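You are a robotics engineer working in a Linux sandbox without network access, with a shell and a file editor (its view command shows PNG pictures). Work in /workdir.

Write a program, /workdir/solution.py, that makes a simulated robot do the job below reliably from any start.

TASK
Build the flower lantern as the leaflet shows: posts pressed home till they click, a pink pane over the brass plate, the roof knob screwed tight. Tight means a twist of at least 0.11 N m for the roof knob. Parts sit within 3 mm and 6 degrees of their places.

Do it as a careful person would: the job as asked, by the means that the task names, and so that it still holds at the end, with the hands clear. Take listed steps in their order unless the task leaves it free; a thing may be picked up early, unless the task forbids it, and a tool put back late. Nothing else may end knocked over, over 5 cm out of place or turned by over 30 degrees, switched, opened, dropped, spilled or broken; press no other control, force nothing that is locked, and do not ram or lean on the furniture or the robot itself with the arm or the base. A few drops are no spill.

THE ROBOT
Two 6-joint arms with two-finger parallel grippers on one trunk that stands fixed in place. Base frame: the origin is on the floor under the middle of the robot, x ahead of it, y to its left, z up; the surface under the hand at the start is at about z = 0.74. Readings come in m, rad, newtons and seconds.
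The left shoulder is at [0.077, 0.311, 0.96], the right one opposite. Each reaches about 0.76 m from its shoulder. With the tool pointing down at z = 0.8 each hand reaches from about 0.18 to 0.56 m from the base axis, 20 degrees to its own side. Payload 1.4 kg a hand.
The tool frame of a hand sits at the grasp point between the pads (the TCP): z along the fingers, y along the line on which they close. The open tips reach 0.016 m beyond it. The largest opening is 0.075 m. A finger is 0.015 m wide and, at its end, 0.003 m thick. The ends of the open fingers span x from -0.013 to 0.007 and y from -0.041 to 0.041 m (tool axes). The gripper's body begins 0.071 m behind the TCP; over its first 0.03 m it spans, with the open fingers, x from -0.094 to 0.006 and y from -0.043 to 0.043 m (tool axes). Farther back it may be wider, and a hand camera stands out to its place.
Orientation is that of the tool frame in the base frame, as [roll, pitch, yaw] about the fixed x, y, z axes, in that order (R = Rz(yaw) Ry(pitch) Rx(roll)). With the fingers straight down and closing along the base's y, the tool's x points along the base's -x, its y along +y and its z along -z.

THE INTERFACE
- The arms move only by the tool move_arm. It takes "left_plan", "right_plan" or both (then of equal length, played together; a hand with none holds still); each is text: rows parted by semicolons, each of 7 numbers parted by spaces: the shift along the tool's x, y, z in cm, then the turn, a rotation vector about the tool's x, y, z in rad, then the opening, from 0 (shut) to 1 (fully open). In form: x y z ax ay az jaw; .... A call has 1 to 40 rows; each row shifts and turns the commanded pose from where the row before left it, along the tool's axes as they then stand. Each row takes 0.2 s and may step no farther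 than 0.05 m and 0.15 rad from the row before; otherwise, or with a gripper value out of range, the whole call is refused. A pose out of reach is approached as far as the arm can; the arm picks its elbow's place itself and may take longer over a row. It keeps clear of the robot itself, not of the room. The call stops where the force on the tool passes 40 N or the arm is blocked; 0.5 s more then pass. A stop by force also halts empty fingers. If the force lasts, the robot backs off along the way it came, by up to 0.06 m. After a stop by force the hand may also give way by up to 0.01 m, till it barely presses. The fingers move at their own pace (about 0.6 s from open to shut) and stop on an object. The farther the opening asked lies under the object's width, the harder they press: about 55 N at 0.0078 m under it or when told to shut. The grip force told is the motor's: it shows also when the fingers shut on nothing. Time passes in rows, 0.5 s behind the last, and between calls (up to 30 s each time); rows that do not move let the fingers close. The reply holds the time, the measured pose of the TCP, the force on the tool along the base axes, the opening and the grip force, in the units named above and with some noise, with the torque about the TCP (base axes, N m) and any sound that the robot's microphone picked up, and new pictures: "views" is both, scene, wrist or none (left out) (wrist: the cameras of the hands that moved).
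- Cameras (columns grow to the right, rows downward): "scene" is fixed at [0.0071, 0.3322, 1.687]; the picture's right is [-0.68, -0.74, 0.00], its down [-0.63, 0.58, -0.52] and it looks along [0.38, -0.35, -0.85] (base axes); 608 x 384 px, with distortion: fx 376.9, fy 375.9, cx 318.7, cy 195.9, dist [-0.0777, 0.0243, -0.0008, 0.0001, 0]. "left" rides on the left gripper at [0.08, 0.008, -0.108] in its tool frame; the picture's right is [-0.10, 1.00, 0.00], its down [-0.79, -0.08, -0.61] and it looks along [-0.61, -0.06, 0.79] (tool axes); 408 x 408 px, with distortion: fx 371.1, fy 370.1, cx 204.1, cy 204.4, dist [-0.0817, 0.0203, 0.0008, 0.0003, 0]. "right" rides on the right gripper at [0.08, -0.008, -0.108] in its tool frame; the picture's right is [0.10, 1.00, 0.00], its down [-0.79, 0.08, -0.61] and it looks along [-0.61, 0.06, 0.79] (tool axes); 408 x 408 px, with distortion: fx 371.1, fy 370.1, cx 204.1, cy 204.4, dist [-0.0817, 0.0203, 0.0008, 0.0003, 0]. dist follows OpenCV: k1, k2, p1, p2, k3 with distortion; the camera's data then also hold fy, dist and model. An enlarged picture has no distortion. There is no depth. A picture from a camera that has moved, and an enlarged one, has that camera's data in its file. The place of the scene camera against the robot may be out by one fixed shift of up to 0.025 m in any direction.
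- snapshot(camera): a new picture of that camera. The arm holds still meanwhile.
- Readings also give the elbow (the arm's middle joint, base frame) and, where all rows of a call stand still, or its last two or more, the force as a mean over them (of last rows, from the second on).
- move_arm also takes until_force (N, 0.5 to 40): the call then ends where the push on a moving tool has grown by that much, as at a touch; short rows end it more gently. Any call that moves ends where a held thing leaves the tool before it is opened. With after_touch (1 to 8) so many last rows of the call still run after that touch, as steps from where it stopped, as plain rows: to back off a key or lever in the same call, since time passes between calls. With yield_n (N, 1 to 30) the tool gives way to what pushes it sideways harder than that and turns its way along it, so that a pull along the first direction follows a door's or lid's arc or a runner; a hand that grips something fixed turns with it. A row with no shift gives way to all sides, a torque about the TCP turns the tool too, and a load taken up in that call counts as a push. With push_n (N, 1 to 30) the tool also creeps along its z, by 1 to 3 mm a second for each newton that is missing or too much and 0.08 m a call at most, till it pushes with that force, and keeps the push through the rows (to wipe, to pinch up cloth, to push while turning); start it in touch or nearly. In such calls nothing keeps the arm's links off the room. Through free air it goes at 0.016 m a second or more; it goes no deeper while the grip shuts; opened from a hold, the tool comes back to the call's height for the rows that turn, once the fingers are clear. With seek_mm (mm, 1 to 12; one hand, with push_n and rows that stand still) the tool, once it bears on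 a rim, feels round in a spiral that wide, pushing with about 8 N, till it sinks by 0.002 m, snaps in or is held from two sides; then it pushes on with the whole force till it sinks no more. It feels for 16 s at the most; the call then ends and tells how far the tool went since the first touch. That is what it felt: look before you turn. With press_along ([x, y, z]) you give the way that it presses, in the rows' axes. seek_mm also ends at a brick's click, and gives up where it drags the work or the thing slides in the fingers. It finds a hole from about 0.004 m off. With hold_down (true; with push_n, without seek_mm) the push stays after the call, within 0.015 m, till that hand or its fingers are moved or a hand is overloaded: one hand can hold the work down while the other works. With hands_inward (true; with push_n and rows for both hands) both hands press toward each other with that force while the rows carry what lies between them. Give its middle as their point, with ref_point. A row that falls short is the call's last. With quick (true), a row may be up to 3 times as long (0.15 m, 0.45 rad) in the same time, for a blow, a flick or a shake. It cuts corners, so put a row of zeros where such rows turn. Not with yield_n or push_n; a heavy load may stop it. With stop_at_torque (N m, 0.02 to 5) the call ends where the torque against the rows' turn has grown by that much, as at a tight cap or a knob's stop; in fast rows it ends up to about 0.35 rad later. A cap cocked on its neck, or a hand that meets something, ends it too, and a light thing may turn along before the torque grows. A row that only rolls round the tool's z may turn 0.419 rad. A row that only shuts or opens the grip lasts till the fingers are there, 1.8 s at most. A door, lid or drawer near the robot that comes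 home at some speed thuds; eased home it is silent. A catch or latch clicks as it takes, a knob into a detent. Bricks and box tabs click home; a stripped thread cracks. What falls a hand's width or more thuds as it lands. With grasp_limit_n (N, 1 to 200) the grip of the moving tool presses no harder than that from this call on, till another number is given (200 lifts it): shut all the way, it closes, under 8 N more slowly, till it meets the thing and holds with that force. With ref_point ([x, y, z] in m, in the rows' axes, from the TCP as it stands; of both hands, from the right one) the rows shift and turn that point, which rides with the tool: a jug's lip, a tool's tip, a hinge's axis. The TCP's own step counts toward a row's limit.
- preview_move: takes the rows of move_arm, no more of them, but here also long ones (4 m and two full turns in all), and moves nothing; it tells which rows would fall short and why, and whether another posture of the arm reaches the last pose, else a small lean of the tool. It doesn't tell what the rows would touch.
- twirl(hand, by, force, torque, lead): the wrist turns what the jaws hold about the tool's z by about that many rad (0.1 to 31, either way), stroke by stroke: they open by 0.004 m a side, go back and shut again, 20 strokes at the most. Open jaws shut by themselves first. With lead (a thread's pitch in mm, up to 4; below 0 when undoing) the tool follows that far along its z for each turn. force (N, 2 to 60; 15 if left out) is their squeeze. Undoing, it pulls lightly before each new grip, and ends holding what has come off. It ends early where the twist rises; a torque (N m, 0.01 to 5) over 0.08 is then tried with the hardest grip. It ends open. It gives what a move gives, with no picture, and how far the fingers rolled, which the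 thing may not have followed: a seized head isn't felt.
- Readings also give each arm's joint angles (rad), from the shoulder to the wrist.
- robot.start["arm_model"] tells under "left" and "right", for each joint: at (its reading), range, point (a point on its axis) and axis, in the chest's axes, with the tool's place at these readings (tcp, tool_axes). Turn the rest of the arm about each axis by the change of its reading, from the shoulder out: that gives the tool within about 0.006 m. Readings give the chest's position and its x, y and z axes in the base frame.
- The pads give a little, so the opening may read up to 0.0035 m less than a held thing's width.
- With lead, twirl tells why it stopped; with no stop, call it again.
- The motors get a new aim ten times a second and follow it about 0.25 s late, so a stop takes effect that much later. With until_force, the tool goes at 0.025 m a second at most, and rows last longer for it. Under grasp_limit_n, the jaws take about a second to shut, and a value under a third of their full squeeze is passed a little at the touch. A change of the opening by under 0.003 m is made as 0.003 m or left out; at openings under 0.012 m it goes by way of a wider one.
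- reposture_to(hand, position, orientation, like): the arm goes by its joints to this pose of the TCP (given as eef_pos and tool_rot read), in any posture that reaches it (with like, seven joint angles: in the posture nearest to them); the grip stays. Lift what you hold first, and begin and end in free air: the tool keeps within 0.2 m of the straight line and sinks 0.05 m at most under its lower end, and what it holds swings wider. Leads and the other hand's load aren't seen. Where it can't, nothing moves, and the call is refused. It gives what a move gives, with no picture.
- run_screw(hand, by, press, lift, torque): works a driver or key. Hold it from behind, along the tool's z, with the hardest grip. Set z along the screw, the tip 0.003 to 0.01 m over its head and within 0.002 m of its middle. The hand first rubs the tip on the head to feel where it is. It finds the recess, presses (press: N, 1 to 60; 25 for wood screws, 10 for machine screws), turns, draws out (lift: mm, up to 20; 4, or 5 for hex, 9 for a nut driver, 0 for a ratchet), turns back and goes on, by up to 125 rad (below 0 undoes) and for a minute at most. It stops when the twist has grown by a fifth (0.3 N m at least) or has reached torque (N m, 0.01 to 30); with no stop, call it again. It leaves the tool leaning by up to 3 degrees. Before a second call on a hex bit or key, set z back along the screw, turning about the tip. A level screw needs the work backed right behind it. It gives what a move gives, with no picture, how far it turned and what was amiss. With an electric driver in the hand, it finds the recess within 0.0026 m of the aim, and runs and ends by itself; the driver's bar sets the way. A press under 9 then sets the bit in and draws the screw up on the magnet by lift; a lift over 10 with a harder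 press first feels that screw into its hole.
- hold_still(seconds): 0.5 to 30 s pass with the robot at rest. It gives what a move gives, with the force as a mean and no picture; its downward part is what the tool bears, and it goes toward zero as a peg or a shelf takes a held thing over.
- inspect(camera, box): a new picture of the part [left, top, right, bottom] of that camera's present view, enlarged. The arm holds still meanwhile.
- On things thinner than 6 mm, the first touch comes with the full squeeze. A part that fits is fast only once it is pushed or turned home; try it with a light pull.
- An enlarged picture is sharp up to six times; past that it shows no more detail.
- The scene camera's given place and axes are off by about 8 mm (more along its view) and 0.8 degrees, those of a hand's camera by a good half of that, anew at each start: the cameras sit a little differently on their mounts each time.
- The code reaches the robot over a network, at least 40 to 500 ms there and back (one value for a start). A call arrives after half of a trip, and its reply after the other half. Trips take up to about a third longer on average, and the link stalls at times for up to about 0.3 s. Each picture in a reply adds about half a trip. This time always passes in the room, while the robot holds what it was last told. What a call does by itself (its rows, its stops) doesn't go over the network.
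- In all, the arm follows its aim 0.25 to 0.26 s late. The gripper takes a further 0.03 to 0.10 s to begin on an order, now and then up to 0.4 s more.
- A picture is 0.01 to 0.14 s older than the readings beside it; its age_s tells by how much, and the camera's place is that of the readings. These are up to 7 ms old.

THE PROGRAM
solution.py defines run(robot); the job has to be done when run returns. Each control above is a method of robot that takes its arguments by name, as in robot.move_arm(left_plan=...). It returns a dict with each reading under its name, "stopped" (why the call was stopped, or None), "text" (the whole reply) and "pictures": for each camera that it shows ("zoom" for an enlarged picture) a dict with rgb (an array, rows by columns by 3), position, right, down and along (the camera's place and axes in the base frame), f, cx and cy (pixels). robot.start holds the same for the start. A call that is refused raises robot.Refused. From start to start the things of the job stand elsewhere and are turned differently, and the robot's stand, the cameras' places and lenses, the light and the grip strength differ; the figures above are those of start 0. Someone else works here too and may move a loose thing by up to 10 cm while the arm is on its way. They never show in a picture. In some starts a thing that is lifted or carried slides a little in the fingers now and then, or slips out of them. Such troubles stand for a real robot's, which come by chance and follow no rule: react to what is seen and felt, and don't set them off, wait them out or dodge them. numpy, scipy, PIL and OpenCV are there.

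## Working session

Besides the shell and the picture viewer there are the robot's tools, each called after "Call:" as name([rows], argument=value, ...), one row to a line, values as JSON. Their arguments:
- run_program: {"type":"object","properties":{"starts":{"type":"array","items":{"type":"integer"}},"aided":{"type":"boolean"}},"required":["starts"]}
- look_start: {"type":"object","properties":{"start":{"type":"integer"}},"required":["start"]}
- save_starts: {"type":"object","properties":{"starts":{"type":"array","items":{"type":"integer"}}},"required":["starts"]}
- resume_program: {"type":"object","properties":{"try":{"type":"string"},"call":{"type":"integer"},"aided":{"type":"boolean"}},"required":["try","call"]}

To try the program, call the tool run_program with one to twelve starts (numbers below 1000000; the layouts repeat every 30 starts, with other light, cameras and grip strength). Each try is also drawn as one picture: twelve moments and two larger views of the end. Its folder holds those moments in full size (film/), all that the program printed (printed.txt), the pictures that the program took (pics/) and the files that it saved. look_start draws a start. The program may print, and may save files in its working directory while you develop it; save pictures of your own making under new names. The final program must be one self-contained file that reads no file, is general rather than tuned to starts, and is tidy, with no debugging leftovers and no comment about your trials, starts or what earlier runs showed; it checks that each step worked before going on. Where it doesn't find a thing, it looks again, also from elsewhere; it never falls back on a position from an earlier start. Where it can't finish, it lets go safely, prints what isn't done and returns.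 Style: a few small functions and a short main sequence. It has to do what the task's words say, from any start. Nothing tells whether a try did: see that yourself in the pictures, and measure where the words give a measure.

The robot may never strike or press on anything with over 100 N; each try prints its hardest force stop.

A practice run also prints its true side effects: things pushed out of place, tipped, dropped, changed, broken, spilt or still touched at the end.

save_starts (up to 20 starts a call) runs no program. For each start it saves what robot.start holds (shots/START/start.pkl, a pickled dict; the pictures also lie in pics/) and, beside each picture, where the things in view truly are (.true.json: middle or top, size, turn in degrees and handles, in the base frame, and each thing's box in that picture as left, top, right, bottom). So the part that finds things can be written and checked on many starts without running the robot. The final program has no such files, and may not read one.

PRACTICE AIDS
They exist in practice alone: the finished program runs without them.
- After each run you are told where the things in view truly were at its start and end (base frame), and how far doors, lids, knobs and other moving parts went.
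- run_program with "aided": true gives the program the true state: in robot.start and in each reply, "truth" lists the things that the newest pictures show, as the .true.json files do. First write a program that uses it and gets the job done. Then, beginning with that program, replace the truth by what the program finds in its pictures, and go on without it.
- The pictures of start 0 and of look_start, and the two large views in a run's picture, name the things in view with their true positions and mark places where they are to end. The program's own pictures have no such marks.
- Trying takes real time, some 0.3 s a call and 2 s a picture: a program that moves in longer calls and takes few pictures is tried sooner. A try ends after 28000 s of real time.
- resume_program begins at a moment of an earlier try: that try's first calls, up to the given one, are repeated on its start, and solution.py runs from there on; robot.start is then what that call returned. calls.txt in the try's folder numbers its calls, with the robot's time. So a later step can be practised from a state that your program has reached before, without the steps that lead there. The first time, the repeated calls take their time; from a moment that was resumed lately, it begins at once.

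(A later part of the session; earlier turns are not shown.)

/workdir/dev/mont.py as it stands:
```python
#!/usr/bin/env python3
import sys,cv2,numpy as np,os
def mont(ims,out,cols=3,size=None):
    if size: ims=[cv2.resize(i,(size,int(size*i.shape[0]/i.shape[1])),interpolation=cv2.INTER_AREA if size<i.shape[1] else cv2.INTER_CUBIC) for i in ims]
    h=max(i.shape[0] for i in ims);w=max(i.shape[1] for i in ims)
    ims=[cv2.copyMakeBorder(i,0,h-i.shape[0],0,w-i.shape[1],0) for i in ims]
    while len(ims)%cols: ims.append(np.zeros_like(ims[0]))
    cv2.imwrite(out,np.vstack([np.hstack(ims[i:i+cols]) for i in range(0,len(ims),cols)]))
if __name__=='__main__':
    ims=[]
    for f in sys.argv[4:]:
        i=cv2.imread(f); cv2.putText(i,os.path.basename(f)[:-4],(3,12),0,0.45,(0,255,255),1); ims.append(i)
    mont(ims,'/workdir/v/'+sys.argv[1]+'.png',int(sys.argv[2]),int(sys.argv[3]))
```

```bash
cd /workdir; cat src/c_kit.py src/d_vision.py
```

```text
# The board's frame has its origin on the mat under the middle of the lantern's base, x away from the robot.
GRID, GRID_START = 20 * MM, np.array([-185.15, -360.15]) * MM
MAT_MIDDLE, MAT_HALF, MAT_THICK = np.array([-45, 0]) * MM, np.array([150, 380]) * MM, 8 * MM
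DECK, PITCH = 24 * MM, 45 * MM


def board_shape():
    s = Shape()
    for i in range(15):
        for j in range(37):
            corner = np.r_[GRID_START / MM + [20 * i, 20 * j], 0.1]
            for way in [EX] * (i < 14) + [EY] * (j < 36):
                s.line(corner + 3 * way, corner + 17 * way, kind=RULING, piece=20)
    s.solid(SQUARE * MAT_HALF / MM, [(1, -8), (1, 0)], MAT_MIDDLE / MM, piece=15)
    s.solid(SQUARE, [(65.8, 0), (65.8, 24)])
    for corner in SQUARE * PITCH / MM:
        s.hole(SQUARE, 10.75, 24, corner, piece=7)
    s.surface(ROUND, [(40, 24), (28.1, 24), (28.1, 30), (22.7, 30), (22.7, 24)], piece=9)
    s.block(ROUND, (28.1, 24), (28.1, 30))
    s.solid(SQUARE * [20, 112], [(1, 0), (1, 14)], (60, 240), piece=9)
    s.solid(SQUARE * [48, 108], [(1, 0), (1, 17.7)], (43.2, -240.2), piece=9)
    return s.done()


def cup_shape():
    s = Shape()
    s.solid(ROUND, [(20, 0), (22, 2), (22, 20)], piece=9)
    s.hole(ROUND, 19, 20)
    return s.done()


def candle_shape():
    s = Shape()
    s.solid(ROUND, [(16.5, 0), (18, 1.5), (18, 44)], piece=9)
    s.solid(ROUND[::3], [(2.2, 45), (3.8, 51), (1.2, 61)], piece=9)
    return s.done()


def post_shape():
    s = Shape()
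    for quarter in range(4):
        R = turn(quarter * np.pi / 2 * EZ)
        top = np.array([[9.9, -9.9, 110], [9.9, -2.5, 110], [6, -2.5, 110], [6, 2.5, 110], [9.9, 2.5, 110],
                        [9.9, 9.9, 110]]) @ R.T
        for a, b in zip(top, top[1:]):
            s.line(a, b, piece=4)
        for corner, face, low in ((top[1], EX, 14), (top[4], EX, 14), (top[5], EY, 0)):
            s.line([*corner[:2], low], corner, R @ EX, R @ face, piece=8)
        s.line(top[0] * [1, 1, 0], top[5] * [1, 1, 0], R @ EX, -EZ, piece=4)
    s.block(SQUARE, (9.9, 0), (9.9, 110))
    s.solid(ROUND[::2], [(4, 110), (4, 116.2), (2.3, 118)])
    return s.done()


def pane_shape():
    s = Shape()
    s.solid(SQUARE * [38, 1.5], [(1, 0), (1, 98)])
    return s.done()


def frame_shape():
    s = Shape()
    s.surface(SQUARE, [(32, 0), (60.8, 0), (60.8, 11), (32, 11), (32, 0), (60.8, 0)])
    for corner in SQUARE * PITCH / MM:
        s.hole(ROUND[::2], 5.2, 11, corner)
    for half, middle in (([14.4, 60.8], [46.4, 0]), ([60.8, 14.4], [0, 46.4])):
        for side in (-1, 1):
            s.block(SQUARE * half, (1, 0), (1, 11), side * np.array(middle))
    return s.done()


def roof_shape():
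    s = Shape()
    s.solid(SQUARE, [(31, 0), (31, 7)], piece=15)
    s.solid(SQUARE, [(65.8, 7), (65.8, 11), (19, 40.5)])
    s.solid(ROUND, [(14.6, 40.5), (14.6, 60.5)])
    s.solid(ROUND[::2], [(3.8, 60.5), (3.8, 68.3), (2.5, 70)])
    return s.done()


def knob_shape():
    s = Shape()
    s.solid(ROUND, [(9, 0), (9, 9), (14, 13), (14, 23), (10, 25.7), (5, 27.5)])
    s.hole(ROUND[::2], 3.5, 0, face=-EZ)
    return s.done()


def room_shape():
    """The table, and a leaning wall where the leaflet stands."""
    s = Shape()
    s.block(SQUARE, (2000, -100), (2000, -8))
    s.hull([[x, y, z] for x, z in ((172, -8), (245, 265), (400, -8), (400, 265)) for y in (-450, 450)])
    return s.done()


def stand_shape():
    """The top of the robot's own stand, in the robot's frame."""
    s = Shape()
    s.block(SQUARE * [150, 450], (1, 600), (1, 852), (-10, 0))
    return s.done()


# Along a finger: height in the tool's z, the x of its sloping edge, and its thickness.
FINGER = np.array([(16, -8, 3), (-11, -31, 7.5), (-36, -54, 18), (-60, -94, 30)])


def finger_outline():
    """The open fingers' outline as their own camera sees it, in the tool's frame."""
    s, toward = Shape(), unit(EX - EZ)
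    for side in (-1, 1):
        corners = np.array([[7, 55.4, -36], [7, 44.9, -10.7], [7, 40.2, 16], [7, 37.5, 16], [-6.8, 37.75, 16],
                            [-43.3, 39.5, -26]]) * [1, side, 1]
        for a, b in zip(corners, corners[1:]):
            s.line(a, b, toward, toward, piece=3.5)
    return s.done()


def hand_shape(opening):
    """The hand as blocks that hide things, a little larger than it is."""
    s = Shape()
    for side in (-1, 1):
        for levels in zip(FINGER, FINGER[1:]):
            s.hull([[x, side * (opening / MM / 2 + y), z + 1.5] for z, back, thick in levels
                    for x in (8.5, back - 2) for y in (-1, thick + 2)])
    s.block(SQUARE * [54, 57], (1, -101), (1, -58), (-44, 0))
    s.block(SQUARE, (34, -260), (34, -101), (-44, 0))
    return s.done()


def hand_balls():
    """Balls that cover the shut hand: x, y, z, radius, and the side to which the ball goes as the hand opens."""
    balls = []
    for z in np.r_[16:-12:-4, -12:-61:-8]:
        back, thick = (np.interp(-z, -FINGER[:, 0], FINGER[:, i]) for i in (1, 2))
        balls += [[x, side * y, z, 0, side] for x in np.linspace(7, back, int((7 - back) / 7) + 2)
                  for y in (0, thick) for side in (-1, 1)]
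    balls += [[x, y, z, 17, 0] for x in np.linspace(-84, -4, 6) for y in np.linspace(-42, 42, 6) for z in (-75, -95)]
    balls += [[-44, 0, z, 38, 0] for z in range(-125, -226, -25)]
    balls += [[x, 0, -116, 12, 0] for x in range(0, 71, 14)] + [[87, 0, -117, 26, 0]]
    return np.array(balls) * [MM, MM, MM, MM, 1]


HAND_BALLS = hand_balls()


# ---------------------------------------------------------------- fitting shapes to pictures

class View(Thing):
    """A picture and the pose of its camera."""

    def __init__(self, picture, local, holder=None):
        super().__init__(None, local, holder)
        self.rgb = np.asarray(picture["rgb"], np.float32)
        self.light = self.rgb ** GAMMA
        self.focal = np.array([picture["f"], picture.get("fy", picture["f"])])
        self.centre = np.array([picture["cx"], picture["cy"]])
        self.dist = np.array(picture.get("dist", np.zeros(5)), float)
        self.size = np.array(self.rgb.shape[1::-1])

    def pixels(self, local):
        xy = np.clip(local[..., :2] / np.maximum(local[..., 2:], 1e-3), -1.5, 1.5)
        x, y = xy[..., 0], xy[..., 1]
        k1, k2, p1, p2 = self.dist[:4]
        r2 = x * x + y * y
        radial = 1 + r2 * (k1 + r2 * k2)
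        bent = [x * radial + 2 * p1 * x * y + p2 * (r2 + 2 * x * x), y * radial + 2 * p2 * x * y + p1 * (r2 + 2 * y * y)]
        return np.stack(bent, -1) * self.focal + self.centre

    def project(self, points):
        return self.pixels(apply(inv(self.T), points))

    def rays(self, pixels):
        """Directions of the pixels in the camera's axes."""
        plain = (np.asarray(pixels, float).reshape(-1, 1, 2) - self.centre) / self.focal
        xy = cv2.undistortPoints(plain, np.eye(3), self.dist).reshape(-1, 2)
        return np.c_[xy, np.ones(len(xy))]

    def inside(self, pixels, margin=3):
        return np.all((pixels > margin) & (pixels < self.size - 1 - margin), -1)

    def colours(self, pixels, image=None):
        grid = pixels.reshape(-1, pixels.shape[-2], 2).astype(np.float32)
        values = cv2.remap(self.rgb if image is None else image, grid, None, cv2.INTER_LINEAR,
                           borderMode=cv2.BORDER_REPLICATE)
        return values.reshape(pixels.shape[:-1] + values.shape[2:])

    def clear(self, hands):
        """A picture that is 1 where the hands leave the view free."""
        columns, rows = np.meshgrid(*(np.arange(2, size, 4) for size in self.size))
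        reach = apply(self.T, 0.16 * self.rays(np.dstack([columns, rows])))
        free = ~hidden(self.T[:3, 3], reach, hands).reshape(rows.shape)
        return cv2.resize(free.astype(np.float32), tuple(self.size))

    def visible(self, thing, others):
        """Indices of the thing's edge pieces that this camera should see."""
        shape, T, eye = thing.shape, thing.T, self.T[:3, 3]
        toward = unit(apply(inv(T), eye) - shape.middle)
        a, b = (toward * shape.face1).sum(1), (toward * shape.face2).sum(1)
        facing = np.select([shape.kind == OUTLINE, shape.kind == CORNER],
                           [a * b < 0, np.minimum(a, b) > 0.05], np.maximum(a, b) > 0)
        points = apply(T, shape.middle)
        ahead = (points - eye) @ self.T[:3, 2] > 0.03
        index = np.flatnonzero(facing & ahead & self.inside(self.project(points)))
        for end in (-0.7, 0.7):
            if len(index):
                index = index[~hidden(eye, apply(T, shape.middle[index] + end * shape.half[index]), others)]
        return index


class Edges:
    """The edges that a picture shows near the places where a thing's edge pieces are expected."""

    def __init__(self, view, thing, others, radius):
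        index = view.visible(thing, others)
        shape = thing.shape
        a, b = (view.project(apply(thing.T, shape.middle[index] + s * shape.half[index])) for s in (-1, 1))
        long_enough = np.linalg.norm(b - a, axis=1) > 1.5
        self.view, self.thing, self.radius, self.index = view, thing, radius, index[long_enough]
        self.points, half = shape.middle[self.index], (b - a)[long_enough] / 2
        self.ruling = shape.kind[self.index] == RULING
        self.normal = unit(half[:, ::-1] * [-1, 1])
        self.origin = view.project(apply(thing.T, self.points))
        self.weight = np.minimum(1, np.linalg.norm(half, axis=1) / 3)
        self.miss = np.full(len(self.index), np.inf)
        if len(self.index):
            self.search(half, radius)

    def search(self, half, radius):
        across = np.arange(-radius - 3, radius + 3.1, 0.5)
        along = np.linspace(-0.7, 0.7, 5)
        grid = (self.origin[:, None, None] + along[:, None, None] * half[:, None, None]
                + across[:, None] * self.normal[:, None, None])
        profile = self.view.colours(grid, self.view.light).mean(1)
        level = GAMMA * (gaussian_filter1d(profile.mean(2), 4, axis=1) + 25 ** GAMMA)
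        step = np.linalg.norm(gaussian_filter1d(profile, 1.3, axis=1, order=1), axis=2)
        ridge = -5 * gaussian_filter1d(profile.mean(2), 2.2, axis=1, order=2)
        response = np.where(self.ruling[:, None], ridge, step)
        left, top, right = response[:, :-2], response[:, 1:-1], response[:, 2:]
        peak = (top > left) & (top >= right) & (np.abs(across[1:-1]) <= radius)
        strength = np.where(peak, top / level[:, 1:-1], 0)
        place = across[1:-1] + 0.25 * (right - left) / np.maximum(2 * top - left - right, 1e-6)
        best = np.argsort(-strength, 1)[:, :4]
        self.places = np.take_along_axis(place, best, 1)
        self.sure = np.clip((np.take_along_axis(strength, best, 1) - 0.015) / 0.05, 0, 1)

    def equations(self, scale):
        """Rows, misses and weights of the pieces for a small motion of the thing in the board's frame."""
        view, world = self.view, apply(self.thing.T, self.points)
        local = apply(inv(view.T), world)
        offset = ((view.pixels(local) - self.origin) * self.normal).sum(1)
        misses = self.places - offset[:, None]
        votes = self.sure / (1 + (misses / scale) ** 2) ** 2
        pick = np.arange(len(votes)), votes.argmax(1)
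        self.miss = np.where(self.sure[pick] > 0.1, misses[pick], np.inf)
        gain = self.normal * view.focal / local[:, 2:]
        push = np.c_[gain, -(gain * local[:, :2]).sum(1) / local[:, 2]] @ view.T[:3, :3].T
        return np.c_[push, np.cross(world, push)], misses[pick], votes[pick] * self.weight


class Fit:
    """Adjusts poses till things lie on the pictures' edges.

    `free` maps each thing or camera that may move to how far it may be off: six deviations or their covariance.
    """

    def __init__(self, free, others=()):
        self.nodes, self.others, self.edges = list(free), others, []
        self.expected = [node.local.copy() for node in free]
        self.prior = block_diag(*(np.linalg.inv(doubt) if doubt.ndim > 1 else np.diag(doubt ** -2)
                                  for doubt in free.values()))

    def refine(self, views, things, radii, anchors=()):
        """Looks for the things' edges within each radius in turn; the anchors are in their places already."""
        others = list(dict.fromkeys([*things, *anchors, *self.others]))
        for radius in radii:
            found = [Edges(view, thing, others, min(radius, 3) if thing in anchors else radius)
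                     for view in views for thing in [*things, *anchors]]
            self.edges = [edges for edges in found if len(edges.index)]
            for narrowing in np.geomspace(0.7, 0.2, 5):
                self.improve(narrowing)
        return self

    def undo(self):
        for node, local in zip(self.nodes, self.expected):
            node.local = local

    def improve(self, narrowing):
        astray = np.concatenate([step_of(inv(local) @ node.local) for node, local in zip(self.nodes, self.expected)])
        H, g = self.prior, -self.prior @ astray
        for edges in self.edges:
            scale = max(0.7, narrowing * edges.radius)
            rows, misses, weights = edges.equations(scale)
            J = np.zeros((len(rows), len(g)))
            for i, node in enumerate(self.nodes):
                sign = (node in edges.thing.chain()) - (node in edges.view.chain())
                R, p = node.T[:3, :3], node.T[:3, 3]
                J[:, 6 * i:6 * i + 6] = sign * np.c_[rows[:, :3] @ R, (rows[:, 3:] - np.cross(p, rows[:, :3])) @ R]
            weights = weights / max(1.0, scale) ** 2
            H, g = H + J.T @ (weights[:, None] * J), g + J.T @ (weights * misses)
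        self.covariance = np.linalg.inv(H)
        for node, step in zip(self.nodes, (self.covariance @ g).reshape(-1, 6)):
            node.local = node.local @ nudge(step)

    def doubt(self, node):
        i = 6 * self.nodes.index(node)
        return self.covariance[i:i + 6, i:i + 6]

    def support(self, thing, view=None, rulings=False):
        """How many of the thing's pieces lie on an edge, and how many were looked for."""
        hits = [np.abs(edges.miss[edges.ruling == rulings]) < 1 for edges in self.edges
                if edges.thing is thing and view in (None, edges.view)]
        return sum(int(hit.sum()) for hit in hits), sum(len(hit) for hit in hits)

    def share(self, thing, view=None, rulings=False):
        hits, sought = self.support(thing, view, rulings)
        return hits / (sought + 3)
```

```bash
cd /workdir; cat src/e_grid.py src/f_chain.py
```

```text
def ruled_lines(view, others):
    """Pixels on the mat's thin pale lines, and the way that the line runs at each."""
    grey = np.log(view.rgb.mean(2) + 20)
    thin = cv2.morphologyEx(cv2.GaussianBlur(grey, (0, 0), 0.7), cv2.MORPH_TOPHAT, np.ones((7, 7)))
    ground = cv2.medianBlur(view.rgb.astype(np.uint8), 9).astype(np.float32)
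    dull = (np.ptp(ground, axis=2) < 0.25 * ground.max(2)) & (ground.max(2) > 30) & (ground.max(2) < 200)
    gx, gy = (cv2.Sobel(thin, cv2.CV_32F, *order) for order in ((1, 0), (0, 1)))
    xx, yy, xy = (cv2.GaussianBlur(a, (0, 0), 2) for a in (gx * gx, gy * gy, gx * gy))
    straight = np.hypot(xx - yy, 2 * xy) > 0.6 * (xx + yy)
    rows, columns = np.nonzero((thin > 0.08) & dull & straight & (view.clear(others) > 0.5))
    across = 0.5 * np.arctan2(2 * xy, xx - yy)[rows, columns]
    return np.c_[columns, rows], np.c_[-np.sin(across), np.cos(across)]


def on_level(T, rays, height=0.0):
    """Where the rays of a camera at pose T meet a level plane."""
    rays = rays @ T[:3, :3].T
    return T[:3, 3] + rays * (T[2, 3] - height) / np.maximum(-rays[:, 2:], 0.05)


def pose_over_grid(view, others):
    """The camera's pose from the mat's lines alone, up to whole squares: first from a small patch, then from all."""
    pixels, ways = ruled_lines(view, others)
    if len(pixels) < 400:
        return None
    T, rays = view.T, view.rays(pixels)
    points = on_level(T, rays)
    axis = np.abs(on_level(T, view.rays(pixels + ways)) - points)[:, :2].argmin(1)
    pick, distance = (np.arange(len(axis)), axis), np.linalg.norm(points - np.median(points, 0), axis=1)
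    waves = np.exp(2j * np.pi * (points[pick] - GRID_START[axis]) / GRID - (distance / 0.05) ** 2)
    T = moved(T, [*(-np.angle(waves[axis == i].sum()) / (2 * np.pi) * GRID for i in (0, 1)), 0])
    for radius in np.geomspace(0.04, 0.4, 16):
        points = on_level(T, rays)
        reach, miss = points - T[:3, 3], wrap(GRID_START[axis] - points[pick], GRID)
        normal = np.eye(3)[axis] - np.outer(reach[pick] / reach[:, 2], EZ)
        J = np.c_[normal, np.cross(reach, normal)]
        weight = np.exp(-(distance / radius) ** 2) / (1 + (miss / 0.003) ** 2) ** 2 / 0.005 ** 2
        step = np.linalg.solve(J.T @ (weight[:, None] * J) + np.diag(spread([30, 30, 8], 2) ** -2), J.T @ (weight * miss))
        T = pose(T[:3, 3] + step[:3], turn(step[3:]) @ T[:3, :3])
    return T


def edge_field(view):
    """Per pixel, how surely an edge passes, as a vector at twice its normal's angle. The mat's lines are left out."""
    image = cv2.GaussianBlur(np.log(cv2.morphologyEx(view.rgb, cv2.MORPH_OPEN, np.ones((4, 4))) + 25), (0, 0), 0.8)
    gx, gy = (cv2.Sobel(image, cv2.CV_32F, *order, scale=1 / 8) for order in ((1, 0), (0, 1)))
    xx, yy, xy = (cv2.GaussianBlur(a.sum(2), (0, 0), 1.5) for a in (gx * gx, gy * gy, gx * gy))
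    return np.dstack([xx - yy, 2 * xy]) / (xx + yy + 0.002)[..., None]


def edge_scores(view, shape, T, shifts, others, most=400):
    """For the shape at pose T plus each shift: its pieces' summed agreement with the picture, and their number."""
    field, index = edge_field(view), np.flatnonzero(shape.kind != RULING)
    index = index[::1 + len(index) // most]
    points = apply(T, shape.middle[index]) + shifts[:, None]
    toward = view.T[:3, 3] - points
    a, b = ((toward * (face[index] @ T[:3, :3].T)).sum(2) for face in (shape.face1, shape.face2))
    facing = np.select([shape.kind[index] == OUTLINE, shape.kind[index] == CORNER],
                       [a * b < 0, np.minimum(a, b) > 0], np.maximum(a, b) > 0)
    pixels = view.project(points)
    way = unit(view.project(points + shape.half[index] @ T[:3, :3].T) - pixels)
    counted = facing * view.inside(pixels) * view.colours(pixels, view.clear(others))
    doubled = np.dstack([way[..., 1] ** 2 - way[..., 0] ** 2, -2 * way[..., 0] * way[..., 1]])
    return (counted * (view.colours(pixels, field) * doubled).sum(2)).sum(1), counted.sum(1)


# ---------------------------------------------------------------- the arms

JOINTS, OPEN = [0, 1, 3, 4, 5, 6], 0.075


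def hand_pose(position, yaw, tilt):
    """Fingers down, then tilted forward about the closing line, then turned about the vertical."""
    return pose(position, turn(yaw * EZ) @ turn(-tilt * EY) @ np.diag([-1.0, 1, -1]))


class Chain:
    """The joints of one arm, in the robot's frame."""

    def __init__(self, start, side):
        model = start["arm_model"][side]
        chest = pose(start["chest position"], Rotation.from_matrix(np.transpose(start["chest axes"])).as_matrix())
        self.zero, self.range = np.array(model["at"])[JOINTS], np.array(model["range"])[JOINTS]
        self.points = apply(chest, np.array(model["point"])[JOINTS])
        self.axes = unit(np.array(model["axis"])[JOINTS] @ chest[:3, :3].T)
        self.tool = chest @ pose(model["tcp"], Rotation.from_matrix(np.transpose(model["tool_axes"])).as_matrix())
        self.usable = self.range + [0.05, -0.05]
        self.usable[2, 0] = 0.48

    def forward(self, angles):
        """The tool's pose, and a point on each joint's axis with that axis."""
        R, shift, points, axes = np.eye(3), np.zeros(3), np.empty((6, 3)), np.empty((6, 3))
        for i, angle in enumerate(angles - self.zero):
            points[i], axes[i] = R @ self.points[i] + shift, R @ self.axes[i]
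            R = R @ turn(self.axes[i] * angle)
            shift = points[i] - R @ self.points[i]
        return pose(shift, R) @ self.tool, points, axes

    def solve(self, goal, errors=0):
        """Joint angles for a pose of the tool, and whether they reach it well inside their ranges."""
        toward = goal[:2, 3] - 0.17 * goal[:2, 2] - 0.04 * goal[:2, 0] - self.points[0, :2]
        angles = np.array([np.arctan2(toward[1], toward[0]) * self.axes[0, 2], 0.6, 1.4, 0.8, 1.57, 0])
        for _ in range(25):
            T, points, axes = self.forward(angles + errors)
            miss = np.r_[goal[:3, 3] - T[:3, 3], 0.2 * cv2.Rodrigues(goal[:3, :3] @ T[:3, :3].T)[0].ravel()]
            if miss @ miss < 0.3e-3 ** 2:
                return angles, True
            J = np.c_[np.cross(axes, T[:3, 3] - points), 0.2 * axes].T
            step = J.T @ np.linalg.solve(J @ J.T + 2e-5 * np.eye(6), miss)
            before, angles = angles, np.clip(angles + step * min(1, 0.7 / np.abs(step).max()), *self.usable.T)
            if np.abs(angles - before).max() < 2e-4:
                break
        return angles, False


class Calibration:
    """A Kalman filter for where the tool truly is on the board, given the motors' readings.

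    Its state: the joints' zero errors (6), their play (6), the sag of three joints under the arm's weight (3),
    an offset of the tool (6) and an offset of the board (6).
    """
    PLAY = np.array([0.12, 0.08, 0.08, 0.15, 0.25, 0.25]) * DEG

    def __init__(self, chain, board):
        self.chain, self.board, self.state = chain, board, np.zeros(27)
        self.P = np.diag(np.r_[np.array([0.6, 0.8, 0.8, 2, 2, 3.5]) * DEG, self.PLAY, [1 * DEG] * 3,
                               spread(1.5, 0.5), spread([150, 250, 10], [0.2, 0.2, 3])] ** 2)

    def errors(self, angles, state):
        """How far the joints truly stand from their readings."""
        T, points, axes = self.chain.forward(angles)
        weights = np.array([points[1] + points[2], points[2] + points[3], points[4] + T[:3, 3]]) / 2
        load = [np.cross(weights[i:] - points[i + 1], -EZ).sum(0) @ axes[i + 1] for i in range(3)]
        return state[:6] + state[6:12] + np.r_[0, 1.3 * state[12:15] * load, 0, 0]

    def predict(self, angles, reading, state=None):
        state = self.state if state is None else state
        true, read = (self.chain.forward(a)[0] for a in (angles + self.errors(angles, state), angles))
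        return nudge(state[21:]) @ self.board @ true @ inv(read) @ reading @ nudge(state[15:21])

    @property
    def robot_on_board(self):
        return nudge(self.state[21:]) @ self.board

    def slopes(self, angles, reading):
        back = inv(self.predict(angles, reading))
        return np.array([step_of(back @ self.predict(angles, reading, self.state + 1e-5 * one))
                         for one in np.eye(27)]).T / 1e-5

    def covariance(self, angles, reading):
        H = self.slopes(angles, reading)
        return H @ self.P @ H.T + np.diag(spread(0.15, 0.04) ** 2)

    def adopt_board(self, other):
        self.state[21:] = other.state[21:]
        self.P[21:, 21:] = other.P[21:, 21:] + np.diag(spread(2, 0.2) ** 2)

    def travelled(self, change):
        kept = np.ones(27)
        kept[6:12] = np.exp(-np.abs(change) / (1.0 * DEG) - 0.05)
        self.state, self.P = self.state * kept, self.P * np.outer(kept, kept)
        self.P[6:12, 6:12] += np.diag(self.PLAY ** 2 * (1 - kept[6:12] ** 2))

    def learn(self, angles, reading, seen, doubt):
        """Takes over a pose of the tool, with its covariance, that was fitted with this filter's as the prior."""
        before = self.state
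        for _ in range(2):
            H = self.slopes(angles, reading)
            gain = self.P @ H.T @ np.linalg.inv(H @ self.P @ H.T + np.diag(spread(0.15, 0.04) ** 2))
            miss = step_of(inv(self.predict(angles, reading)) @ seen)
            self.state = before + gain @ (miss + H @ (self.state - before))
        kept = np.eye(27) - gain @ H
        self.P = kept @ self.P @ kept.T + gain @ (doubt + np.diag(spread(0.15, 0.04) ** 2)) @ gain.T
```

```bash
cd /workdir; cat src/g_arm.py src/h_parts.py src/i_world.py
```

```text
def camera_pose(picture):
    axes = np.c_[picture["right"], picture["down"], picture["along"]]
    return pose(picture["position"], Rotation.from_matrix(axes).as_matrix())


class Arm(Thing):
    """One arm. As a thing it is the hand, at its best known pose on the board."""

    def __init__(self, robot, side):
        super().__init__(None, np.eye(4), name=side)
        self.robot, self.side, self.sign = robot, side, 1 if side == "left" else -1
        self.joints = Chain(robot.start, side)
        self.calibration = Calibration(self.joints, upright(-0.47, 0, -0.748))
        self.angles, self.jaw, self.held = np.array(robot.start[side + "_joint angles"])[JOINTS], OPEN, None
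        self.home, self.located = hand_pose([0.25, self.sign * 0.42, 0.99], 0, 0), False
        self.read(robot.start)
        self.mount = inv(self.reading) @ camera_pose(robot.start["pictures"][side])

    def read(self, reply):
        side, angles = self.side, np.array(reply[self.side + "_joint angles"])[JOINTS]
        self.calibration.travelled(angles - self.angles)
        self.reply, self.angles = reply, angles
        self.reading = pose(reply[side + "_eef_pos"], Rotation.from_euler("xyz", reply[side + "_tool_rot"]).as_matrix())
        self.force, self.opening = np.array(reply[side + "_wrist_force"]), reply[side + "_opening"]
        self.shape = hand_shape(self.opening)
        self.local = self.calibration.predict(self.angles, self.reading)
        self.errors = self.calibration.errors(self.angles, self.calibration.state)

    def posture(self, T):
        """The joints' readings for a pose of the hand on the board, and whether the arm reaches it."""
        return self.joints.solve(inv(self.calibration.robot_on_board) @ T, self.errors)

    def reaches(self, T):
        return np.linalg.norm(T[:3, 3] - self.shoulder) < 0.8 and self.posture(T)[1]

    @property
    def shoulder(self):
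        return apply(self.calibration.robot_on_board, self.joints.points[0])

    def reading_for(self, T):
        """What the motors have to read for the hand to be truly at that pose."""
        reading = self.reading @ inv(self.local) @ T
        return reading @ inv(self.calibration.predict(self.posture(T)[0], reading)) @ T

    def rows(self, start, end, stride=0.03, swing=0.11):
        shift, rotation = end[:3, 3] - start[:3, 3], turn_vector(inv(start) @ end)
        n = int(np.ceil(max(np.linalg.norm(shift) / stride, np.linalg.norm(rotation) / swing, 1e-3)))
        return [np.r_[100 * shift / n @ start[:3, :3] @ turn(rotation * i / n), rotation / n, self.jaw / OPEN]
                for i in range(n)]

    def still(self, count=1):
        return [np.r_[np.zeros(6), self.jaw / OPEN]] * count

    def send(self, rows, **options):
        """Plays the rows; returns why they were stopped, if they were."""
        for first in range(0, len(rows), 40):
            plan = "; ".join(" ".join(f"{value:.5f}" for value in row) for row in rows[first:first + 40])
            self.read(self.robot.move_arm(**{self.side + "_plan": plan}, **options))
            if self.reply["stopped"]:
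                break
        return self.reply["stopped"]

    def go_by_readings(self, *readings, stride=0.03, **options):
        legs = zip((self.reading, *readings), readings)
        return self.send([row for leg in legs for row in self.rows(*leg, stride)] + self.still(), **options)

    def go(self, *goals, **options):
        return self.go_by_readings(*map(self.reading_for, goals), **options)

    def steer(self, goal, tip=np.zeros(3), within=0.4 * MM):
        """Small corrections till the readings put the hand at the goal; the tip is the point that matters."""
        for _ in range(5):
            miss = step_of(inv(self.local) @ goal)
            if np.linalg.norm(miss[:3] + np.cross(miss[3:], tip)) < within and np.linalg.norm(miss[3:]) < 0.4 * DEG:
                return
            self.go_by_readings(self.reading @ nudge(0.75 * miss))

    def grip(self, opening, **options):
        self.jaw = min(opening, OPEN)
        return self.send(self.still(), **options)

    def view(self):
        return View(self.robot.snapshot(camera=self.side)["pictures"][self.side], self.mount, self)

    def close_view(self, view, point, half=68):
        """An enlarged picture round a point, if the view shows it."""
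        pixel = view.project(point)
        if not view.inside(pixel, 0):
            return []
        middle = np.clip(pixel, half, view.size - half).astype(int)
        box = [int(edge) for edge in (*(middle - half), *(middle + half))]
        return [View(self.robot.inspect(camera=self.side, box=box)["pictures"]["zoom"], self.mount, self)]

    def doubt(self):
        return self.calibration.covariance(self.angles, self.reading)

    def learn(self, fit):
        self.calibration.learn(self.angles, self.reading, self.local, fit.doubt(self))

    def fit_mount(self, view):
        """Finds how the camera sits on the hand from the outline of the open fingers; tells whether it did."""
        picture = dict(rgb=np.clip(view.rgb, 30, 80), f=view.focal[0], fy=view.focal[1], cx=view.centre[0],
                       cy=view.centre[1], dist=view.dist)
        plain, fingers = View(picture, self.mount), Thing(finger_outline(), np.eye(4))
        fit = Fit({plain: spread(4, 0.4)}).refine([plain], [fingers], (32, 12, 4, 2))
        if fit.share(fingers) > 0.7:
            self.mount = view.local = plain.local
        return fit.share(fingers) > 0.7


# ---------------------------------------------------------------- the parts

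TILTS = (10, 0, 20, 30, -10, 40, -20, 50, -30, 60, 70)


def hold(tilt, lowest, x=0, y=0, yaw=0, deeper=0):
    """The hand's pose on a part, with the fingertips reaching down to that height (mm and degrees)."""
    height = lowest + 7 * (np.cos(tilt * DEG) + abs(np.sin(tilt * DEG)))
    return hand_pose(np.array([x, y, height]) * MM, yaw * DEG, tilt * DEG) @ pose((deeper - 9) * MM * EZ)


class Part(Thing):
    """A part of the kit. It looks the same after each of `turns` equal turns about its upright."""

    def __init__(self, name, shape, turns, width, holds, local=None):
        super().__init__(shape, local, name=name)
        self.turns, self.width, self.holds, self.seated = turns, width * MM, holds, False

    def turned(self, T):
        return [T @ upright(0, 0, 0, 2 * np.pi * k / self.turns) for k in range(self.turns)]

    def doubt(self, shift, lean, twist):
        return spread(shift, [*np.broadcast_to(lean, 2), 0.01 if self.turns > 4 else twist])


def kit():
    posts = [Part("post", post_shape(), 4, 20, [hold(t, low, deeper=4) for t in TILTS for low in (60, 45, 75)],
                  upright(0.06, 0.15 + 0.06 * k)) for k in range(4)]
    pane_holds = [hold(t, low, x) for t in TILTS for low, x in ((70, -8), (58, -18), (78, 0), (82, 10))]
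    panes = [Part("pane", pane_shape(), 2, 3, pane_holds, upright(0.043, -0.15 - 0.06 * k)) for k in range(4)]
    loose = [Part("cup", cup_shape(), 24, 44, [hold(t, 8.5) for t in TILTS]),
             Part("candle", candle_shape(), 24, 36, [hold(t, 21) for t in TILTS]),
             Part("frame", frame_shape(), 4, 29, [hold(t, 2, 0, y) for t in TILTS for y in (46.4, -46.4)]),
             Part("roof", roof_shape(), 4, 29, [hold(t, 43, yaw=yaw) for t in TILTS for yaw in (0, 30, -30)]),
             Part("knob", knob_shape(), 24, 28, [hold(t, 10) for t in TILTS])]
    return posts, panes, loose


def on_mat(points):
    return (np.abs(np.asarray(points)[..., :2] - MAT_MIDDLE) < MAT_HALF).all(-1)


def at_rest(shape, T):
    """The pose in which a shape, laid down at the level pose T, rests on the mat, on the table or across the step."""
    points = apply(T, shape.middle)
    low = points[points[:, 2] < points[:, 2].min() + 8 * MM]
    middle = points.mean(0)
    share = np.linspace(0.1, 1, 19)[:, None, None]
    level = low[low[:, 2] < low[:, 2].min() + 0.5 * MM]
    low = np.r_[low, (level.mean(0) + share * (level - level.mean(0))).reshape(-1, 3)]
    rise = np.where(on_mat(low), 0, -MAT_THICK) - low[:, 2]
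    slope_x, slope_y, lift = linprog([0, 0, 1], np.c_[middle[:2] - low[:, :2], -np.ones(len(low))], -rise,
                                     bounds=[(-0.45, 0.45)] * 2 + [(None, None)]).x
    pivot = pose([*middle[:2], level[0, 2]])
    return moved(pivot @ pose(R=turn([slope_y, -slope_x, 0])) @ inv(pivot) @ T, lift * EZ)


# ---------------------------------------------------------------- knowing where things are

class World:
    """What is known of the board, the parts and the arms."""

    def __init__(self, robot):
        self.board, self.room = Thing(board_shape(), np.eye(4), name="board"), Thing(room_shape(), np.eye(4))
        self.stand = Thing(stand_shape(), np.eye(4))
        self.arms = [Arm(robot, "left"), Arm(robot, "right")]
        self.posts, self.panes, self.loose = kit()
        self.cup, self.candle, self.frame, self.roof, self.knob = self.loose

    def things(self, *but):
        parts = [part for part in self.posts + self.panes + self.loose if part.local is not None]
        return [thing for thing in [self.board, *parts, *self.arms] if thing not in but]

    def board_support(self, fit):
        return np.add(fit.support(self.board), fit.support(self.board, rulings=True))

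    def place_over_grid(self, arm, view, doubt):
        """Places the hand by the mat's lines; of the whole squares that may be, it takes those that suit the picture."""
        expected, over_grid = arm.local, pose_over_grid(view, [arm])
        if over_grid is None:
            return False
        first = over_grid @ inv(arm.mount)
        shifts = np.array([[i, j, 0] for i in range(-7, 8) for j in range(-18, 19)]) * GRID
        astray = step_of(inv(expected) @ first) + np.c_[shifts @ expected[:3, :3], np.zeros_like(shifts)]
        strain = (astray @ np.linalg.inv(doubt + np.diag(spread(2, 0.5) ** 2)) * astray).sum(1)
        shifts, arm.local = shifts[strain < min(strain.min() + 16, 50)], first
        lead = 60 if len(shifts) > 9 else 25
        if len(shifts) > 5:
            agreeing, counted = edge_scores(view, self.board.shape, np.eye(4), -shifts, [arm], most=1500)
            shifts = shifts[np.argsort(0.3 * counted - agreeing)[:5]]
        tried = []
        for shift in shifts:
            arm.local = moved(first, shift)
            hits, sought = self.board_support(Fit({arm: spread(8, 2)}, [arm]).refine([view], [self.board], (4, 2.5)))
            tried.append((hits - 0.4 * sought, arm.local))
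        tried.sort(key=lambda entry: -entry[0])
        rivals = [score + lead for score, T in tried if np.linalg.norm(T[:3, 3] - tried[0][1][:3, 3]) > 0.01]
        found = bool(tried) and tried[0][0] > max([20] + rivals)
        arm.local = tried[0][1] if found else expected
        return found

    def look(self, arm, parts=None, close=(), radius=12, view=None):
        """Takes a picture, and enlarged ones round the `close` points, and fits the hand and the given parts to them.

        `parts` maps each to how far it may be off. The fit's `anchored` tells whether the board was seen.
        """
        view, parts, doubt = view or arm.view(), parts or {}, arm.doubt()
        fit = Fit({arm: doubt} | parts, self.things())
        fit.anchored = (np.diag(doubt) < spread(3, 0.9) ** 2).all() or self.place_over_grid(arm, view, doubt)
        if fit.anchored:
            hits, sought = self.board_support(fit.refine([view], [self.board], (8, 4, 2)))
            fit.anchored = hits >= max(12, 0.4 * sought)
        if not fit.anchored:
            fit.undo()
        anchors = [self.board] * int(fit.anchored)
        if parts:
            fit.refine([view], list(parts), np.geomspace(radius, 2.5, 3), anchors)
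        closer = [one for point in close for one in arm.close_view(view, point() if callable(point) else point)]
        if closer:
            fit.refine([view, *closer], [*parts, *anchors], (5, 3))
        if fit.anchored:
            arm.learn(fit)
        fit.view = view
        return fit

    def find_board(self):
        """Each hand looks over the middle of the table till it knows where it is on the board."""
        knowing = None
        for arm in self.arms:
            arm.go_by_readings(arm.home)
        for across, yaw in ((0.1, 0), (0.0, -15), (0.2, 0), (0.05, 15)):
            for arm in self.arms:
                if arm.located:
                    continue
                arm.go_by_readings(hand_pose([0.28, arm.sign * across, 0.98], arm.sign * yaw * DEG, -5 * DEG))
                view = arm.view()
                if knowing:
                    arm.calibration.adopt_board(knowing.calibration)
                    arm.read(arm.reply)
                arm.located = arm.fit_mount(view) and self.look(arm, view=view).anchored
                knowing = arm if arm.located else knowing
                arm.go_by_readings(arm.home)
        if not all(arm.located for arm in self.arms):
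            raise Trouble("the work board was not found")
        self.stand.local = knowing.calibration.robot_on_board
```

```bash
cd /workdir; cat src/k_plan.py src/m_handle.py dev/dbg.py dev/x5.py dev/common.py
```

```text
# ---------------------------------------------------------------- planning

def between(a, b, share):
    return pose(a[:3, 3] + share * (b[:3, 3] - a[:3, 3]), a[:3, :3] @ turn(share * turn_vector(inv(a) @ b)))


def span(a, b):
    """How far the hand's parts move, roughly, between two poses."""
    return np.linalg.norm(b[:3, 3] - a[:3, 3]) + 0.12 * np.linalg.norm(turn_vector(inv(a) @ b))


def heading(T):
    return np.arctan2(-T[0, 1], T[1, 1])


def awkwardness(arm, T):
    """How far the hand is turned from the way that its arm points."""
    toward = T[:2, 3] - arm.shoulder[:2]
    return abs(wrap(heading(T) - np.arctan2(toward[1], toward[0]), 2 * np.pi))


def room(world, arm, T, opening, but=(), load=None):
    """The room round the hand at pose T, and round the points of its load (given in the hand's frame)."""
    points, radii = HAND_BALLS[:, :3] + np.outer(HAND_BALLS[:, 4], EY * opening / 2), HAND_BALLS[:, 3]
    if load is not None:
        points, radii = np.r_[points, load], np.r_[radii, np.zeros(len(load))]
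    return clearance(apply(T, points), radii, [world.room, world.stand, *world.things(arm, *but)])


def approach(world, arm, T, opening, part, part_pose):
    """The pose from which the hand goes in to T, or to which it draws back, clear of the part; or None."""
    ghost = Thing(part.shape, part_pose)
    points = HAND_BALLS[:, :3] + np.outer(HAND_BALLS[:, 4], EY * part.width / 4)
    for way in (-T[:3, 2], unit(EZ - T[:3, 2]), EZ):
        for length in np.arange(0, 0.111, 0.01):
            back = moved(T, length * way)
            if room(world, arm, back, opening, [part]) < min(1.2 * MM + 0.08 * length, 5 * MM):
                break
            if length >= 0.03 and clearance(apply(back, points), HAND_BALLS[:, 3], [ghost]) > 9 * MM:
                if arm.reaches(back):
                    return back
                break
    return None


def stance(world, arm, part, T, grasp, rise):
    """Of the part's turns at T, the handiest in which the arm can hold it there and `rise` higher; or None."""
    options = sorted(part.turned(T), key=lambda option: awkwardness(arm, option @ grasp))
    for option in options[:max(2, part.turns * 2 // 3 + 1)]:
        hand = option @ grasp
        if (room(world, arm, hand, part.width + GAP, [part]) > 1.2 * MM
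                and arm.reaches(moved(hand, rise * EZ)) and arm.reaches(hand)
                and approach(world, arm, hand, part.width + GAP, part, option) is not None):
            return option
    return None


GAP = 16 * MM


def route(world, arm, goal):
    """Poses that take the hand and its load to the goal, round everything known."""
    start, but, opening = arm.T, [arm.held], max(arm.jaw, arm.opening)
    load = apply(arm.held.local, arm.held.shape.middle) if arm.held else None
    ends = [(end, room(world, arm, end, opening, but, load)) for end in (start, goal)]

    def free(a, b):
        poses = [between(a, b, share) for share in np.linspace(0, 1, int(span(a, b) / 0.015) + 2)[1:]]
        return all(room(world, arm, T, opening, but, load) > min(14 * MM, *(least - MM + 0.2 * span(T, end)
                                                                            for end, least in ends))
                   for T in poses[::-1]) and all(arm.reaches(T) for T in poses[-2::-2] + poses[-1:])

    def exits(end):
        inward = unit((arm.shoulder - end[:3, 3]) * [1, 1, 0])
        return [moved(end, up * EZ + back * way) for up in (0, 0.03, 0.06, 0.1, 0.14, 0.18, 0.22)
                for back, way in ((0, EX), (0.05, inward), (0.11, inward), (0.08, -EX), (0.16, -EX))]

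    leaving, arriving, tested = exits(start), exits(goal), {}
    middle = (start[:3, 3] + goal[:3, 3]) / 2
    hubs = [hand_pose([arm.shoulder[0] + ahead, middle[1], z], np.arctan2(middle[1] - arm.shoulder[1], ahead), 0.2)
            for ahead, z in ((0.28, 0.2), (0.28, 0.26))]
    paths = [[start, a, *hub, b, goal] for a in leaving for b in arriving for hub in ([], hubs[:1], hubs[1:])]
    for path in sorted(paths, key=lambda path: sum(map(span, path, path[1:]))):
        legs = list(zip(path, path[1:]))
        for a, b in [legs[0], legs[-1], *legs[1:-1]]:
            if (id(a), id(b)) not in tested:
                tested[id(a), id(b)] = free(a, b)
            if not tested[id(a), id(b)]:
                break
        else:
            return [b for a, b in legs if span(a, b) > 0]
    raise Trouble(f"the {arm.side} arm found no free way")


# ---------------------------------------------------------------- handling

def travel(world, arm, goal):
    """Takes the hand to the goal, with the other arm out of the way."""
    for other in world.arms:
        home = other.calibration.robot_on_board @ other.home
        if other is not arm and span(other.T, home) > 0.05:
            other.go(*route(world, other, home))
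    if arm.go(*route(world, arm, goal)):
        raise Trouble(f"the {arm.side} arm was stopped on its way")


def pick(world, arm, part, grasp, rise):
    """Looks at the part from close by, takes it and lifts it."""
    arm.jaw = part.width + GAP
    for _ in range(3):
        travel(world, arm, approach(world, arm, part.T @ grasp, arm.jaw, part, part.T))
        before = part.T
        fit = world.look(arm, {part: part.doubt([4, 4, 0.7], 2, 3)}, radius=20)
        note('pre-pick', fit, part, before)
        if span(before, part.T) < 6 * MM:
            break
    arm.go(part.T @ grasp, stride=0.012)
    arm.steer(part.T @ grasp, within=0.8 * MM)
    standing = part.T
    arm.grip(0)
    log('  gripped', arm.opening, arm.reply[arm.side + '_finger_force'], sd(inv(grasp) @ inv(part.T) @ arm.T))
    if abs(arm.opening - part.width + 1.5 * MM) > 3.5 * MM:
        raise Trouble(f"the {part.name} was not caught")
    fit = world.look(arm, {part: part.doubt([2, 2, 0.5], 1.5, 2)})
    note('gripped', fit, part, standing)
    part.local, part.holder, arm.held = inv(arm.T) @ part.T, arm, part
    arm.go(moved(arm.T, rise * EZ), stride=0.015)


def inspect_load(world, arm, points, loosely=False):
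    part = arm.held
    before = part.local
    fit = world.look(arm, {part: part.doubt(2.5, 3, 2) if loosely else part.doubt(0.6, 0.6, 0.6)},
                     [lambda p=p: apply(part.T, p) for p in points], radius=16 if loosely else 6)
    note('load', fit, part, arm.T @ before)


def align(world, arm, goal, points):
    part = arm.held
    for attempt in range(5):
        arm.steer(goal @ inv(part.local), part.local[:3, 3])
        inspect_load(world, arm, points)
        miss = step_of(inv(goal) @ part.T)
        log('  align', miss / spread(1, 1))
        if np.abs((apply(part.T, points) - apply(goal, points))[:, :2]).max() < 0.45 * MM and abs(miss[2]) < 1.5 * MM:
            return


def lower(arm, depth, force):
    stopped = arm.go_by_readings(arm.reading_for(moved(arm.T, -depth * EZ)), stride=0.004, until_force=force)
    log('  lower', stopped, arm.held.T[:3, 3] / MM, arm.force, sounds(arm.reply))
    return stopped


def release(world, arm):
    part = arm.held
    part.local, part.holder, arm.held = part.T, None, None
    arm.grip(part.width + GAP)
    back = approach(world, arm, arm.T, arm.jaw, part, part.T)
    arm.go(moved(arm.T, -0.04 * arm.T[:3, 2]) if back is None else back, stride=0.012)


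def choose(world, part, goal, rise, mouth):
    for grasp in part.holds:
        for arm in sorted(world.arms, key=lambda arm: abs(arm.shoulder[1] - (part.T[1, 3] + goal[1, 3]) / 2)):
            there = stance(world, arm, part, goal, grasp, mouth + 8 * MM)
            here = None if there is None else stance(world, arm, part, part.T, grasp, rise)
            if here is not None:
                part.local = here
                return arm, grasp, there
    raise Trouble(f"no arm can bring the {part.name} to its place")


def put_in(world, part, goal, mouth, points, rise=0.025, press=0):
    arm, grasp, goal = choose(world, part, goal, rise, mouth)
    log('==', part.name, arm.side, 'tilt', np.arctan2(grasp[0, 2], -grasp[2, 2]) / DEG, grasp[:3, 3] / MM, heading(part.T @ grasp) / DEG, heading(goal @ grasp) / DEG)
    pick(world, arm, part, grasp, rise)
    travel(world, arm, moved(goal, (mouth + 7 * MM) * EZ) @ inv(part.local))
    inspect_load(world, arm, [], loosely=True)
    for attempt in range(3):
        align(world, arm, moved(goal, (mouth + 2.5 * MM) * EZ), points)
        lower(arm, mouth + 6 * MM, 8)
        inspect_load(world, arm, points)
        if part.T[2, 3] < goal[2, 3] + mouth - 3 * MM:
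            break
        arm.go(moved(arm.T, 4 * MM * EZ))
    if press:
        arm.send(arm.still(15), push_n=press, press_along=list(-arm.T[2, :3]))
        log('  press', arm.reply['text'], part.T[:3, 3] / MM)
        inspect_load(world, arm, points)
    release(world, arm)
    before = part.T
    fit = world.look(arm, {part: part.doubt(2, 2, 2)})
    note('placed', fit, part, before)
    log('  final', sd(inv(goal) @ part.T))


import pickle, sys, time
np.set_printoptions(precision=2, suppress=True, linewidth=200)
_log = open('log.txt', 'w', buffering=1)
def log(*a): print(*a, file=_log)
def keep(name, view, **extra):
    cv2.imwrite(name + '.jpg', view.rgb[..., ::-1].astype(np.uint8), [1, 92])
    pic = dict(rgb=view.rgb.astype(np.uint8), f=view.focal[0], fy=view.focal[1], cx=view.centre[0], cy=view.centre[1], dist=view.dist)
    pickle.dump(dict(pic=pic, T=view.T, mount=view.local, opening=getattr(view.holder, 'opening', None), **extra), open(name + '.pkl', 'wb'))
def sd(T): return step_of(T) / spread(1, 1)
def truths(r):
    c = r['truth']; return c['things'] if isinstance(c, dict) else c
def raw_go(arm, *goals):
    st = [arm.reading] + list(goals)
    return arm.send([r for leg in zip(st, st[1:]) for r in arm.rows(*leg)] + arm.still())
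def boot(robot):
    W = World(robot)
    for arm in W.arms: raw_go(arm, arm.home)
    W.find_board(); log('board', -W.arms[0].calibration.state[21:24] + [.47, 0, .748], -W.arms[1].calibration.state[21:24] + [.47, 0, .748])
    return W
def true_parts(start):
    out = {}
    for t in truths(start): out.setdefault(t['name'], []).append(t)
    return out
def zoom_on(arm, v, points, pad=8):
    px = v.project(np.array(points)); lo, hi = px.min(0) - pad, px.max(0) + pad
    half = min(max((hi - lo).max() / 2, 34), 200); c = np.clip((lo + hi) / 2, half, 408 - half)
    return arm.view([*(c - half), *(c + half)])
class Recorder:
    def __init__(self, robot):
        self.r, self.Refused, self.start, self.f, self.n = robot, robot.Refused, robot.start, open('rec.pkl', 'wb'), 0
        self.put('start', {}, robot.start)
    def put(self, name, kw, reply):
        d = dict(reply); d['pictures'] = {c: {**p, 'rgb': cv2.imencode('.png', np.ascontiguousarray(p['rgb']), [16, 1])[1]} for c, p in (reply.get('pictures') or {}).items()}
        pickle.dump((name, kw, d), self.f); self.f.flush()
    def __getattr__(self, name):
        def call(**kw):
            reply = getattr(self.r, name)(**kw); self.put(name, kw, reply); self.n += 1; return reply
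        return call
_count = [0]
def sounds(reply):
    return [l for l in reply['text'].split('\n') if 'sound' in l or 'heard' in l or 'click' in l]
def overlay(fit, view):
    im = (255 * (view.rgb[..., ::-1] / 255.) ** 0.7).astype(np.uint8).copy()
    for e in fit.edges:
        if e.view is not view: continue
        s = e.thing.shape
        a, b = (view.project(apply(e.thing.T, s.middle[e.index] + t * s.half[e.index])) for t in (-.5, .5))
        for p, q, m in zip(a, b, e.miss):
            c = (0, 255, 0) if abs(m) < 1 else (0, 0, 255) if np.isfinite(m) else (255, 128, 0)
            cv2.line(im, tuple((p * 16).astype(int)), tuple((q * 16).astype(int)), c, 1, cv2.LINE_AA, 4)
    return im
def note(what, fit, part, before):
    _count[0] += 1; arm = fit.nodes[0]
    views = list(dict.fromkeys([fit.view] + [e.view for e in fit.edges]))
    for i, v in enumerate(views): cv2.imwrite(f'n{_count[0]:03d}{"abcde"[i]}_{what}_{part.name}.jpg', overlay(fit, v))
    board = [e.thing for e in fit.edges if e.thing.name == 'board']
    log(f'  n{_count[0]:03d} c{arm.robot.n}', what, 'board', board and (fit.support(board[0]), fit.support(board[0], rulings=True)), 'part', fit.support(part), 'arm', sd(inv(fit.expected[0]) @ arm.T), 'part', sd(inv(before) @ part.T))
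def aided_survey(W, robot):
    found = {t['name']: t for t in truths(robot.start)}
    for arm in W.arms:
        for x, y, z, tilt in [(.26, .09, .235, -8), (.26, .29, .235, -8), (.42, .29, .21, 5), (.42, .09, .21, 10)]:
            T = hand_pose([arm.shoulder[0] - .06 + x, arm.sign * y, z], 0, tilt * DEG)
            for more in range(5):
                if arm.reaches(T): break
                T = T @ pose(R=turn(-5 * DEG * EY))
            travel(W, arm, T)
            r = robot.snapshot(camera=arm.side); found.update({t['name']: t for t in truths(r)})
            fit = W.look(arm, view=View(r['pictures'][arm.side], arm.mount, arm)); log('survey', fit.anchored, sd(inv(fit.expected[0]) @ arm.T))
    ps = [t['centre'] for t in found.values() if t['name'] == 'lantern post'][0]
    off = -W.stand.local[:3, 3]; off = np.array([ps[0] - .06, round(off[1] / .05) * .05, .748])
    for t in found.values():
        for part in W.loose:
            if t['name'].split()[-1] == part.name:
                c = np.array(t['centre']) - off
                part.local = at_rest(part.shape, upright(c[0], c[1], 0, t['yaw'] * DEG)); log(part.name, sd(part.T), t['tilt'])
def run(robot):
    robot = Recorder(robot)
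    W = World(robot); W.find_board(); aided_survey(W, robot)
    mid = np.zeros((1, 3))
    try:
        put_in(W, W.cup, upright(0, 0, DECK), 6 * MM, mid)
        put_in(W, W.candle, upright(0, 0, DECK + 4 * MM), 16 * MM, mid)
        for post, c in zip(W.posts, [(1, -1), (1, 1), (-1, -1), (-1, 1)]):
            put_in(W, post, upright(c[0] * PITCH, c[1] * PITCH, DECK - 12 * MM), 12 * MM, mid, press=28)
    except Trouble as e: log('TROUBLE', e)
import sys,pickle,glob,json,time
sys.path.insert(0,'/workdir/dev')
for f in sorted(glob.glob('/workdir/src/*.py')): exec(compile(open(f).read(),f,'exec'))
from mont import mont
np.set_printoptions(precision=2,suppress=True,linewidth=200)
def campose(p):
    u,_,v=np.linalg.svd(np.c_[p['right'],p['down'],p['along']]); return pose(p['position'],u@v)
def load(run): return {n:(p,a) for n,p,a in pickle.load(open(f'/workdir/runs/{run}/log.pkl','rb'))}
def rectify(v,x0,x1,y0,y1,z=0,res=1.0):
    X,Y=np.meshgrid(np.arange(x1,x0,-res),np.arange(y1,y0,-res),indexing='ij')
    px=v.project(np.dstack([X,Y,np.full_like(X,z)])*MM)
    return (v.colours(px)*v.inside(px)[...,None]).astype(np.uint8)[...,::-1]
def gam(rgb): return (255*(np.asarray(rgb)/255.)**0.6).astype(np.uint8)
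def draw(fit,view,k=2,things=None):
    im=cv2.resize(gam(view.rgb)[...,::-1],None,fx=k,fy=k,interpolation=cv2.INTER_CUBIC).copy()
    for e in fit.edges:
        if e.view is not view: continue
        s=e.thing.shape
        a,b=(view.project(apply(e.thing.T,s.middle[e.index]+t*s.half[e.index])) for t in(-.5,.5))
        for p,q,m in zip(a,b,e.miss):
            c=(0,255,0) if abs(m)<1 else (0,0,255) if np.isfinite(m) else (255,128,0)
            cv2.line(im,tuple((((p+.5)*k-.5)*16).astype(int)),tuple((((q+.5)*k-.5)*16).astype(int)),c,1,cv2.LINE_AA,4)
    return im
def records(run):
    out=[]
    with open(glob.glob(f'/workdir/runs/{run}*/rec.pkl')[0],'rb') as f:
        while True:
            try: out.append(pickle.load(f))
            except Exception: return out
def unpack(d):
    d=dict(d); d['pictures']={c:{**p,'rgb':cv2.imdecode(p['rgb'],1)} for c,p in d['pictures'].items()}; return d
class Diverged(BaseException): pass
class Replay:
    class Refused(Exception): pass
    def __init__(self,run): self.rec=records(run); self.start=unpack(self.rec[0][2]); self.n=0
    def __getattr__(self,name):
        def call(**kw):
            self.n+=1
            if self.n>=len(self.rec) or self.rec[self.n][0]!=name: raise Diverged(self.n,name)
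            return unpack(self.rec[self.n][2])
        return call
```

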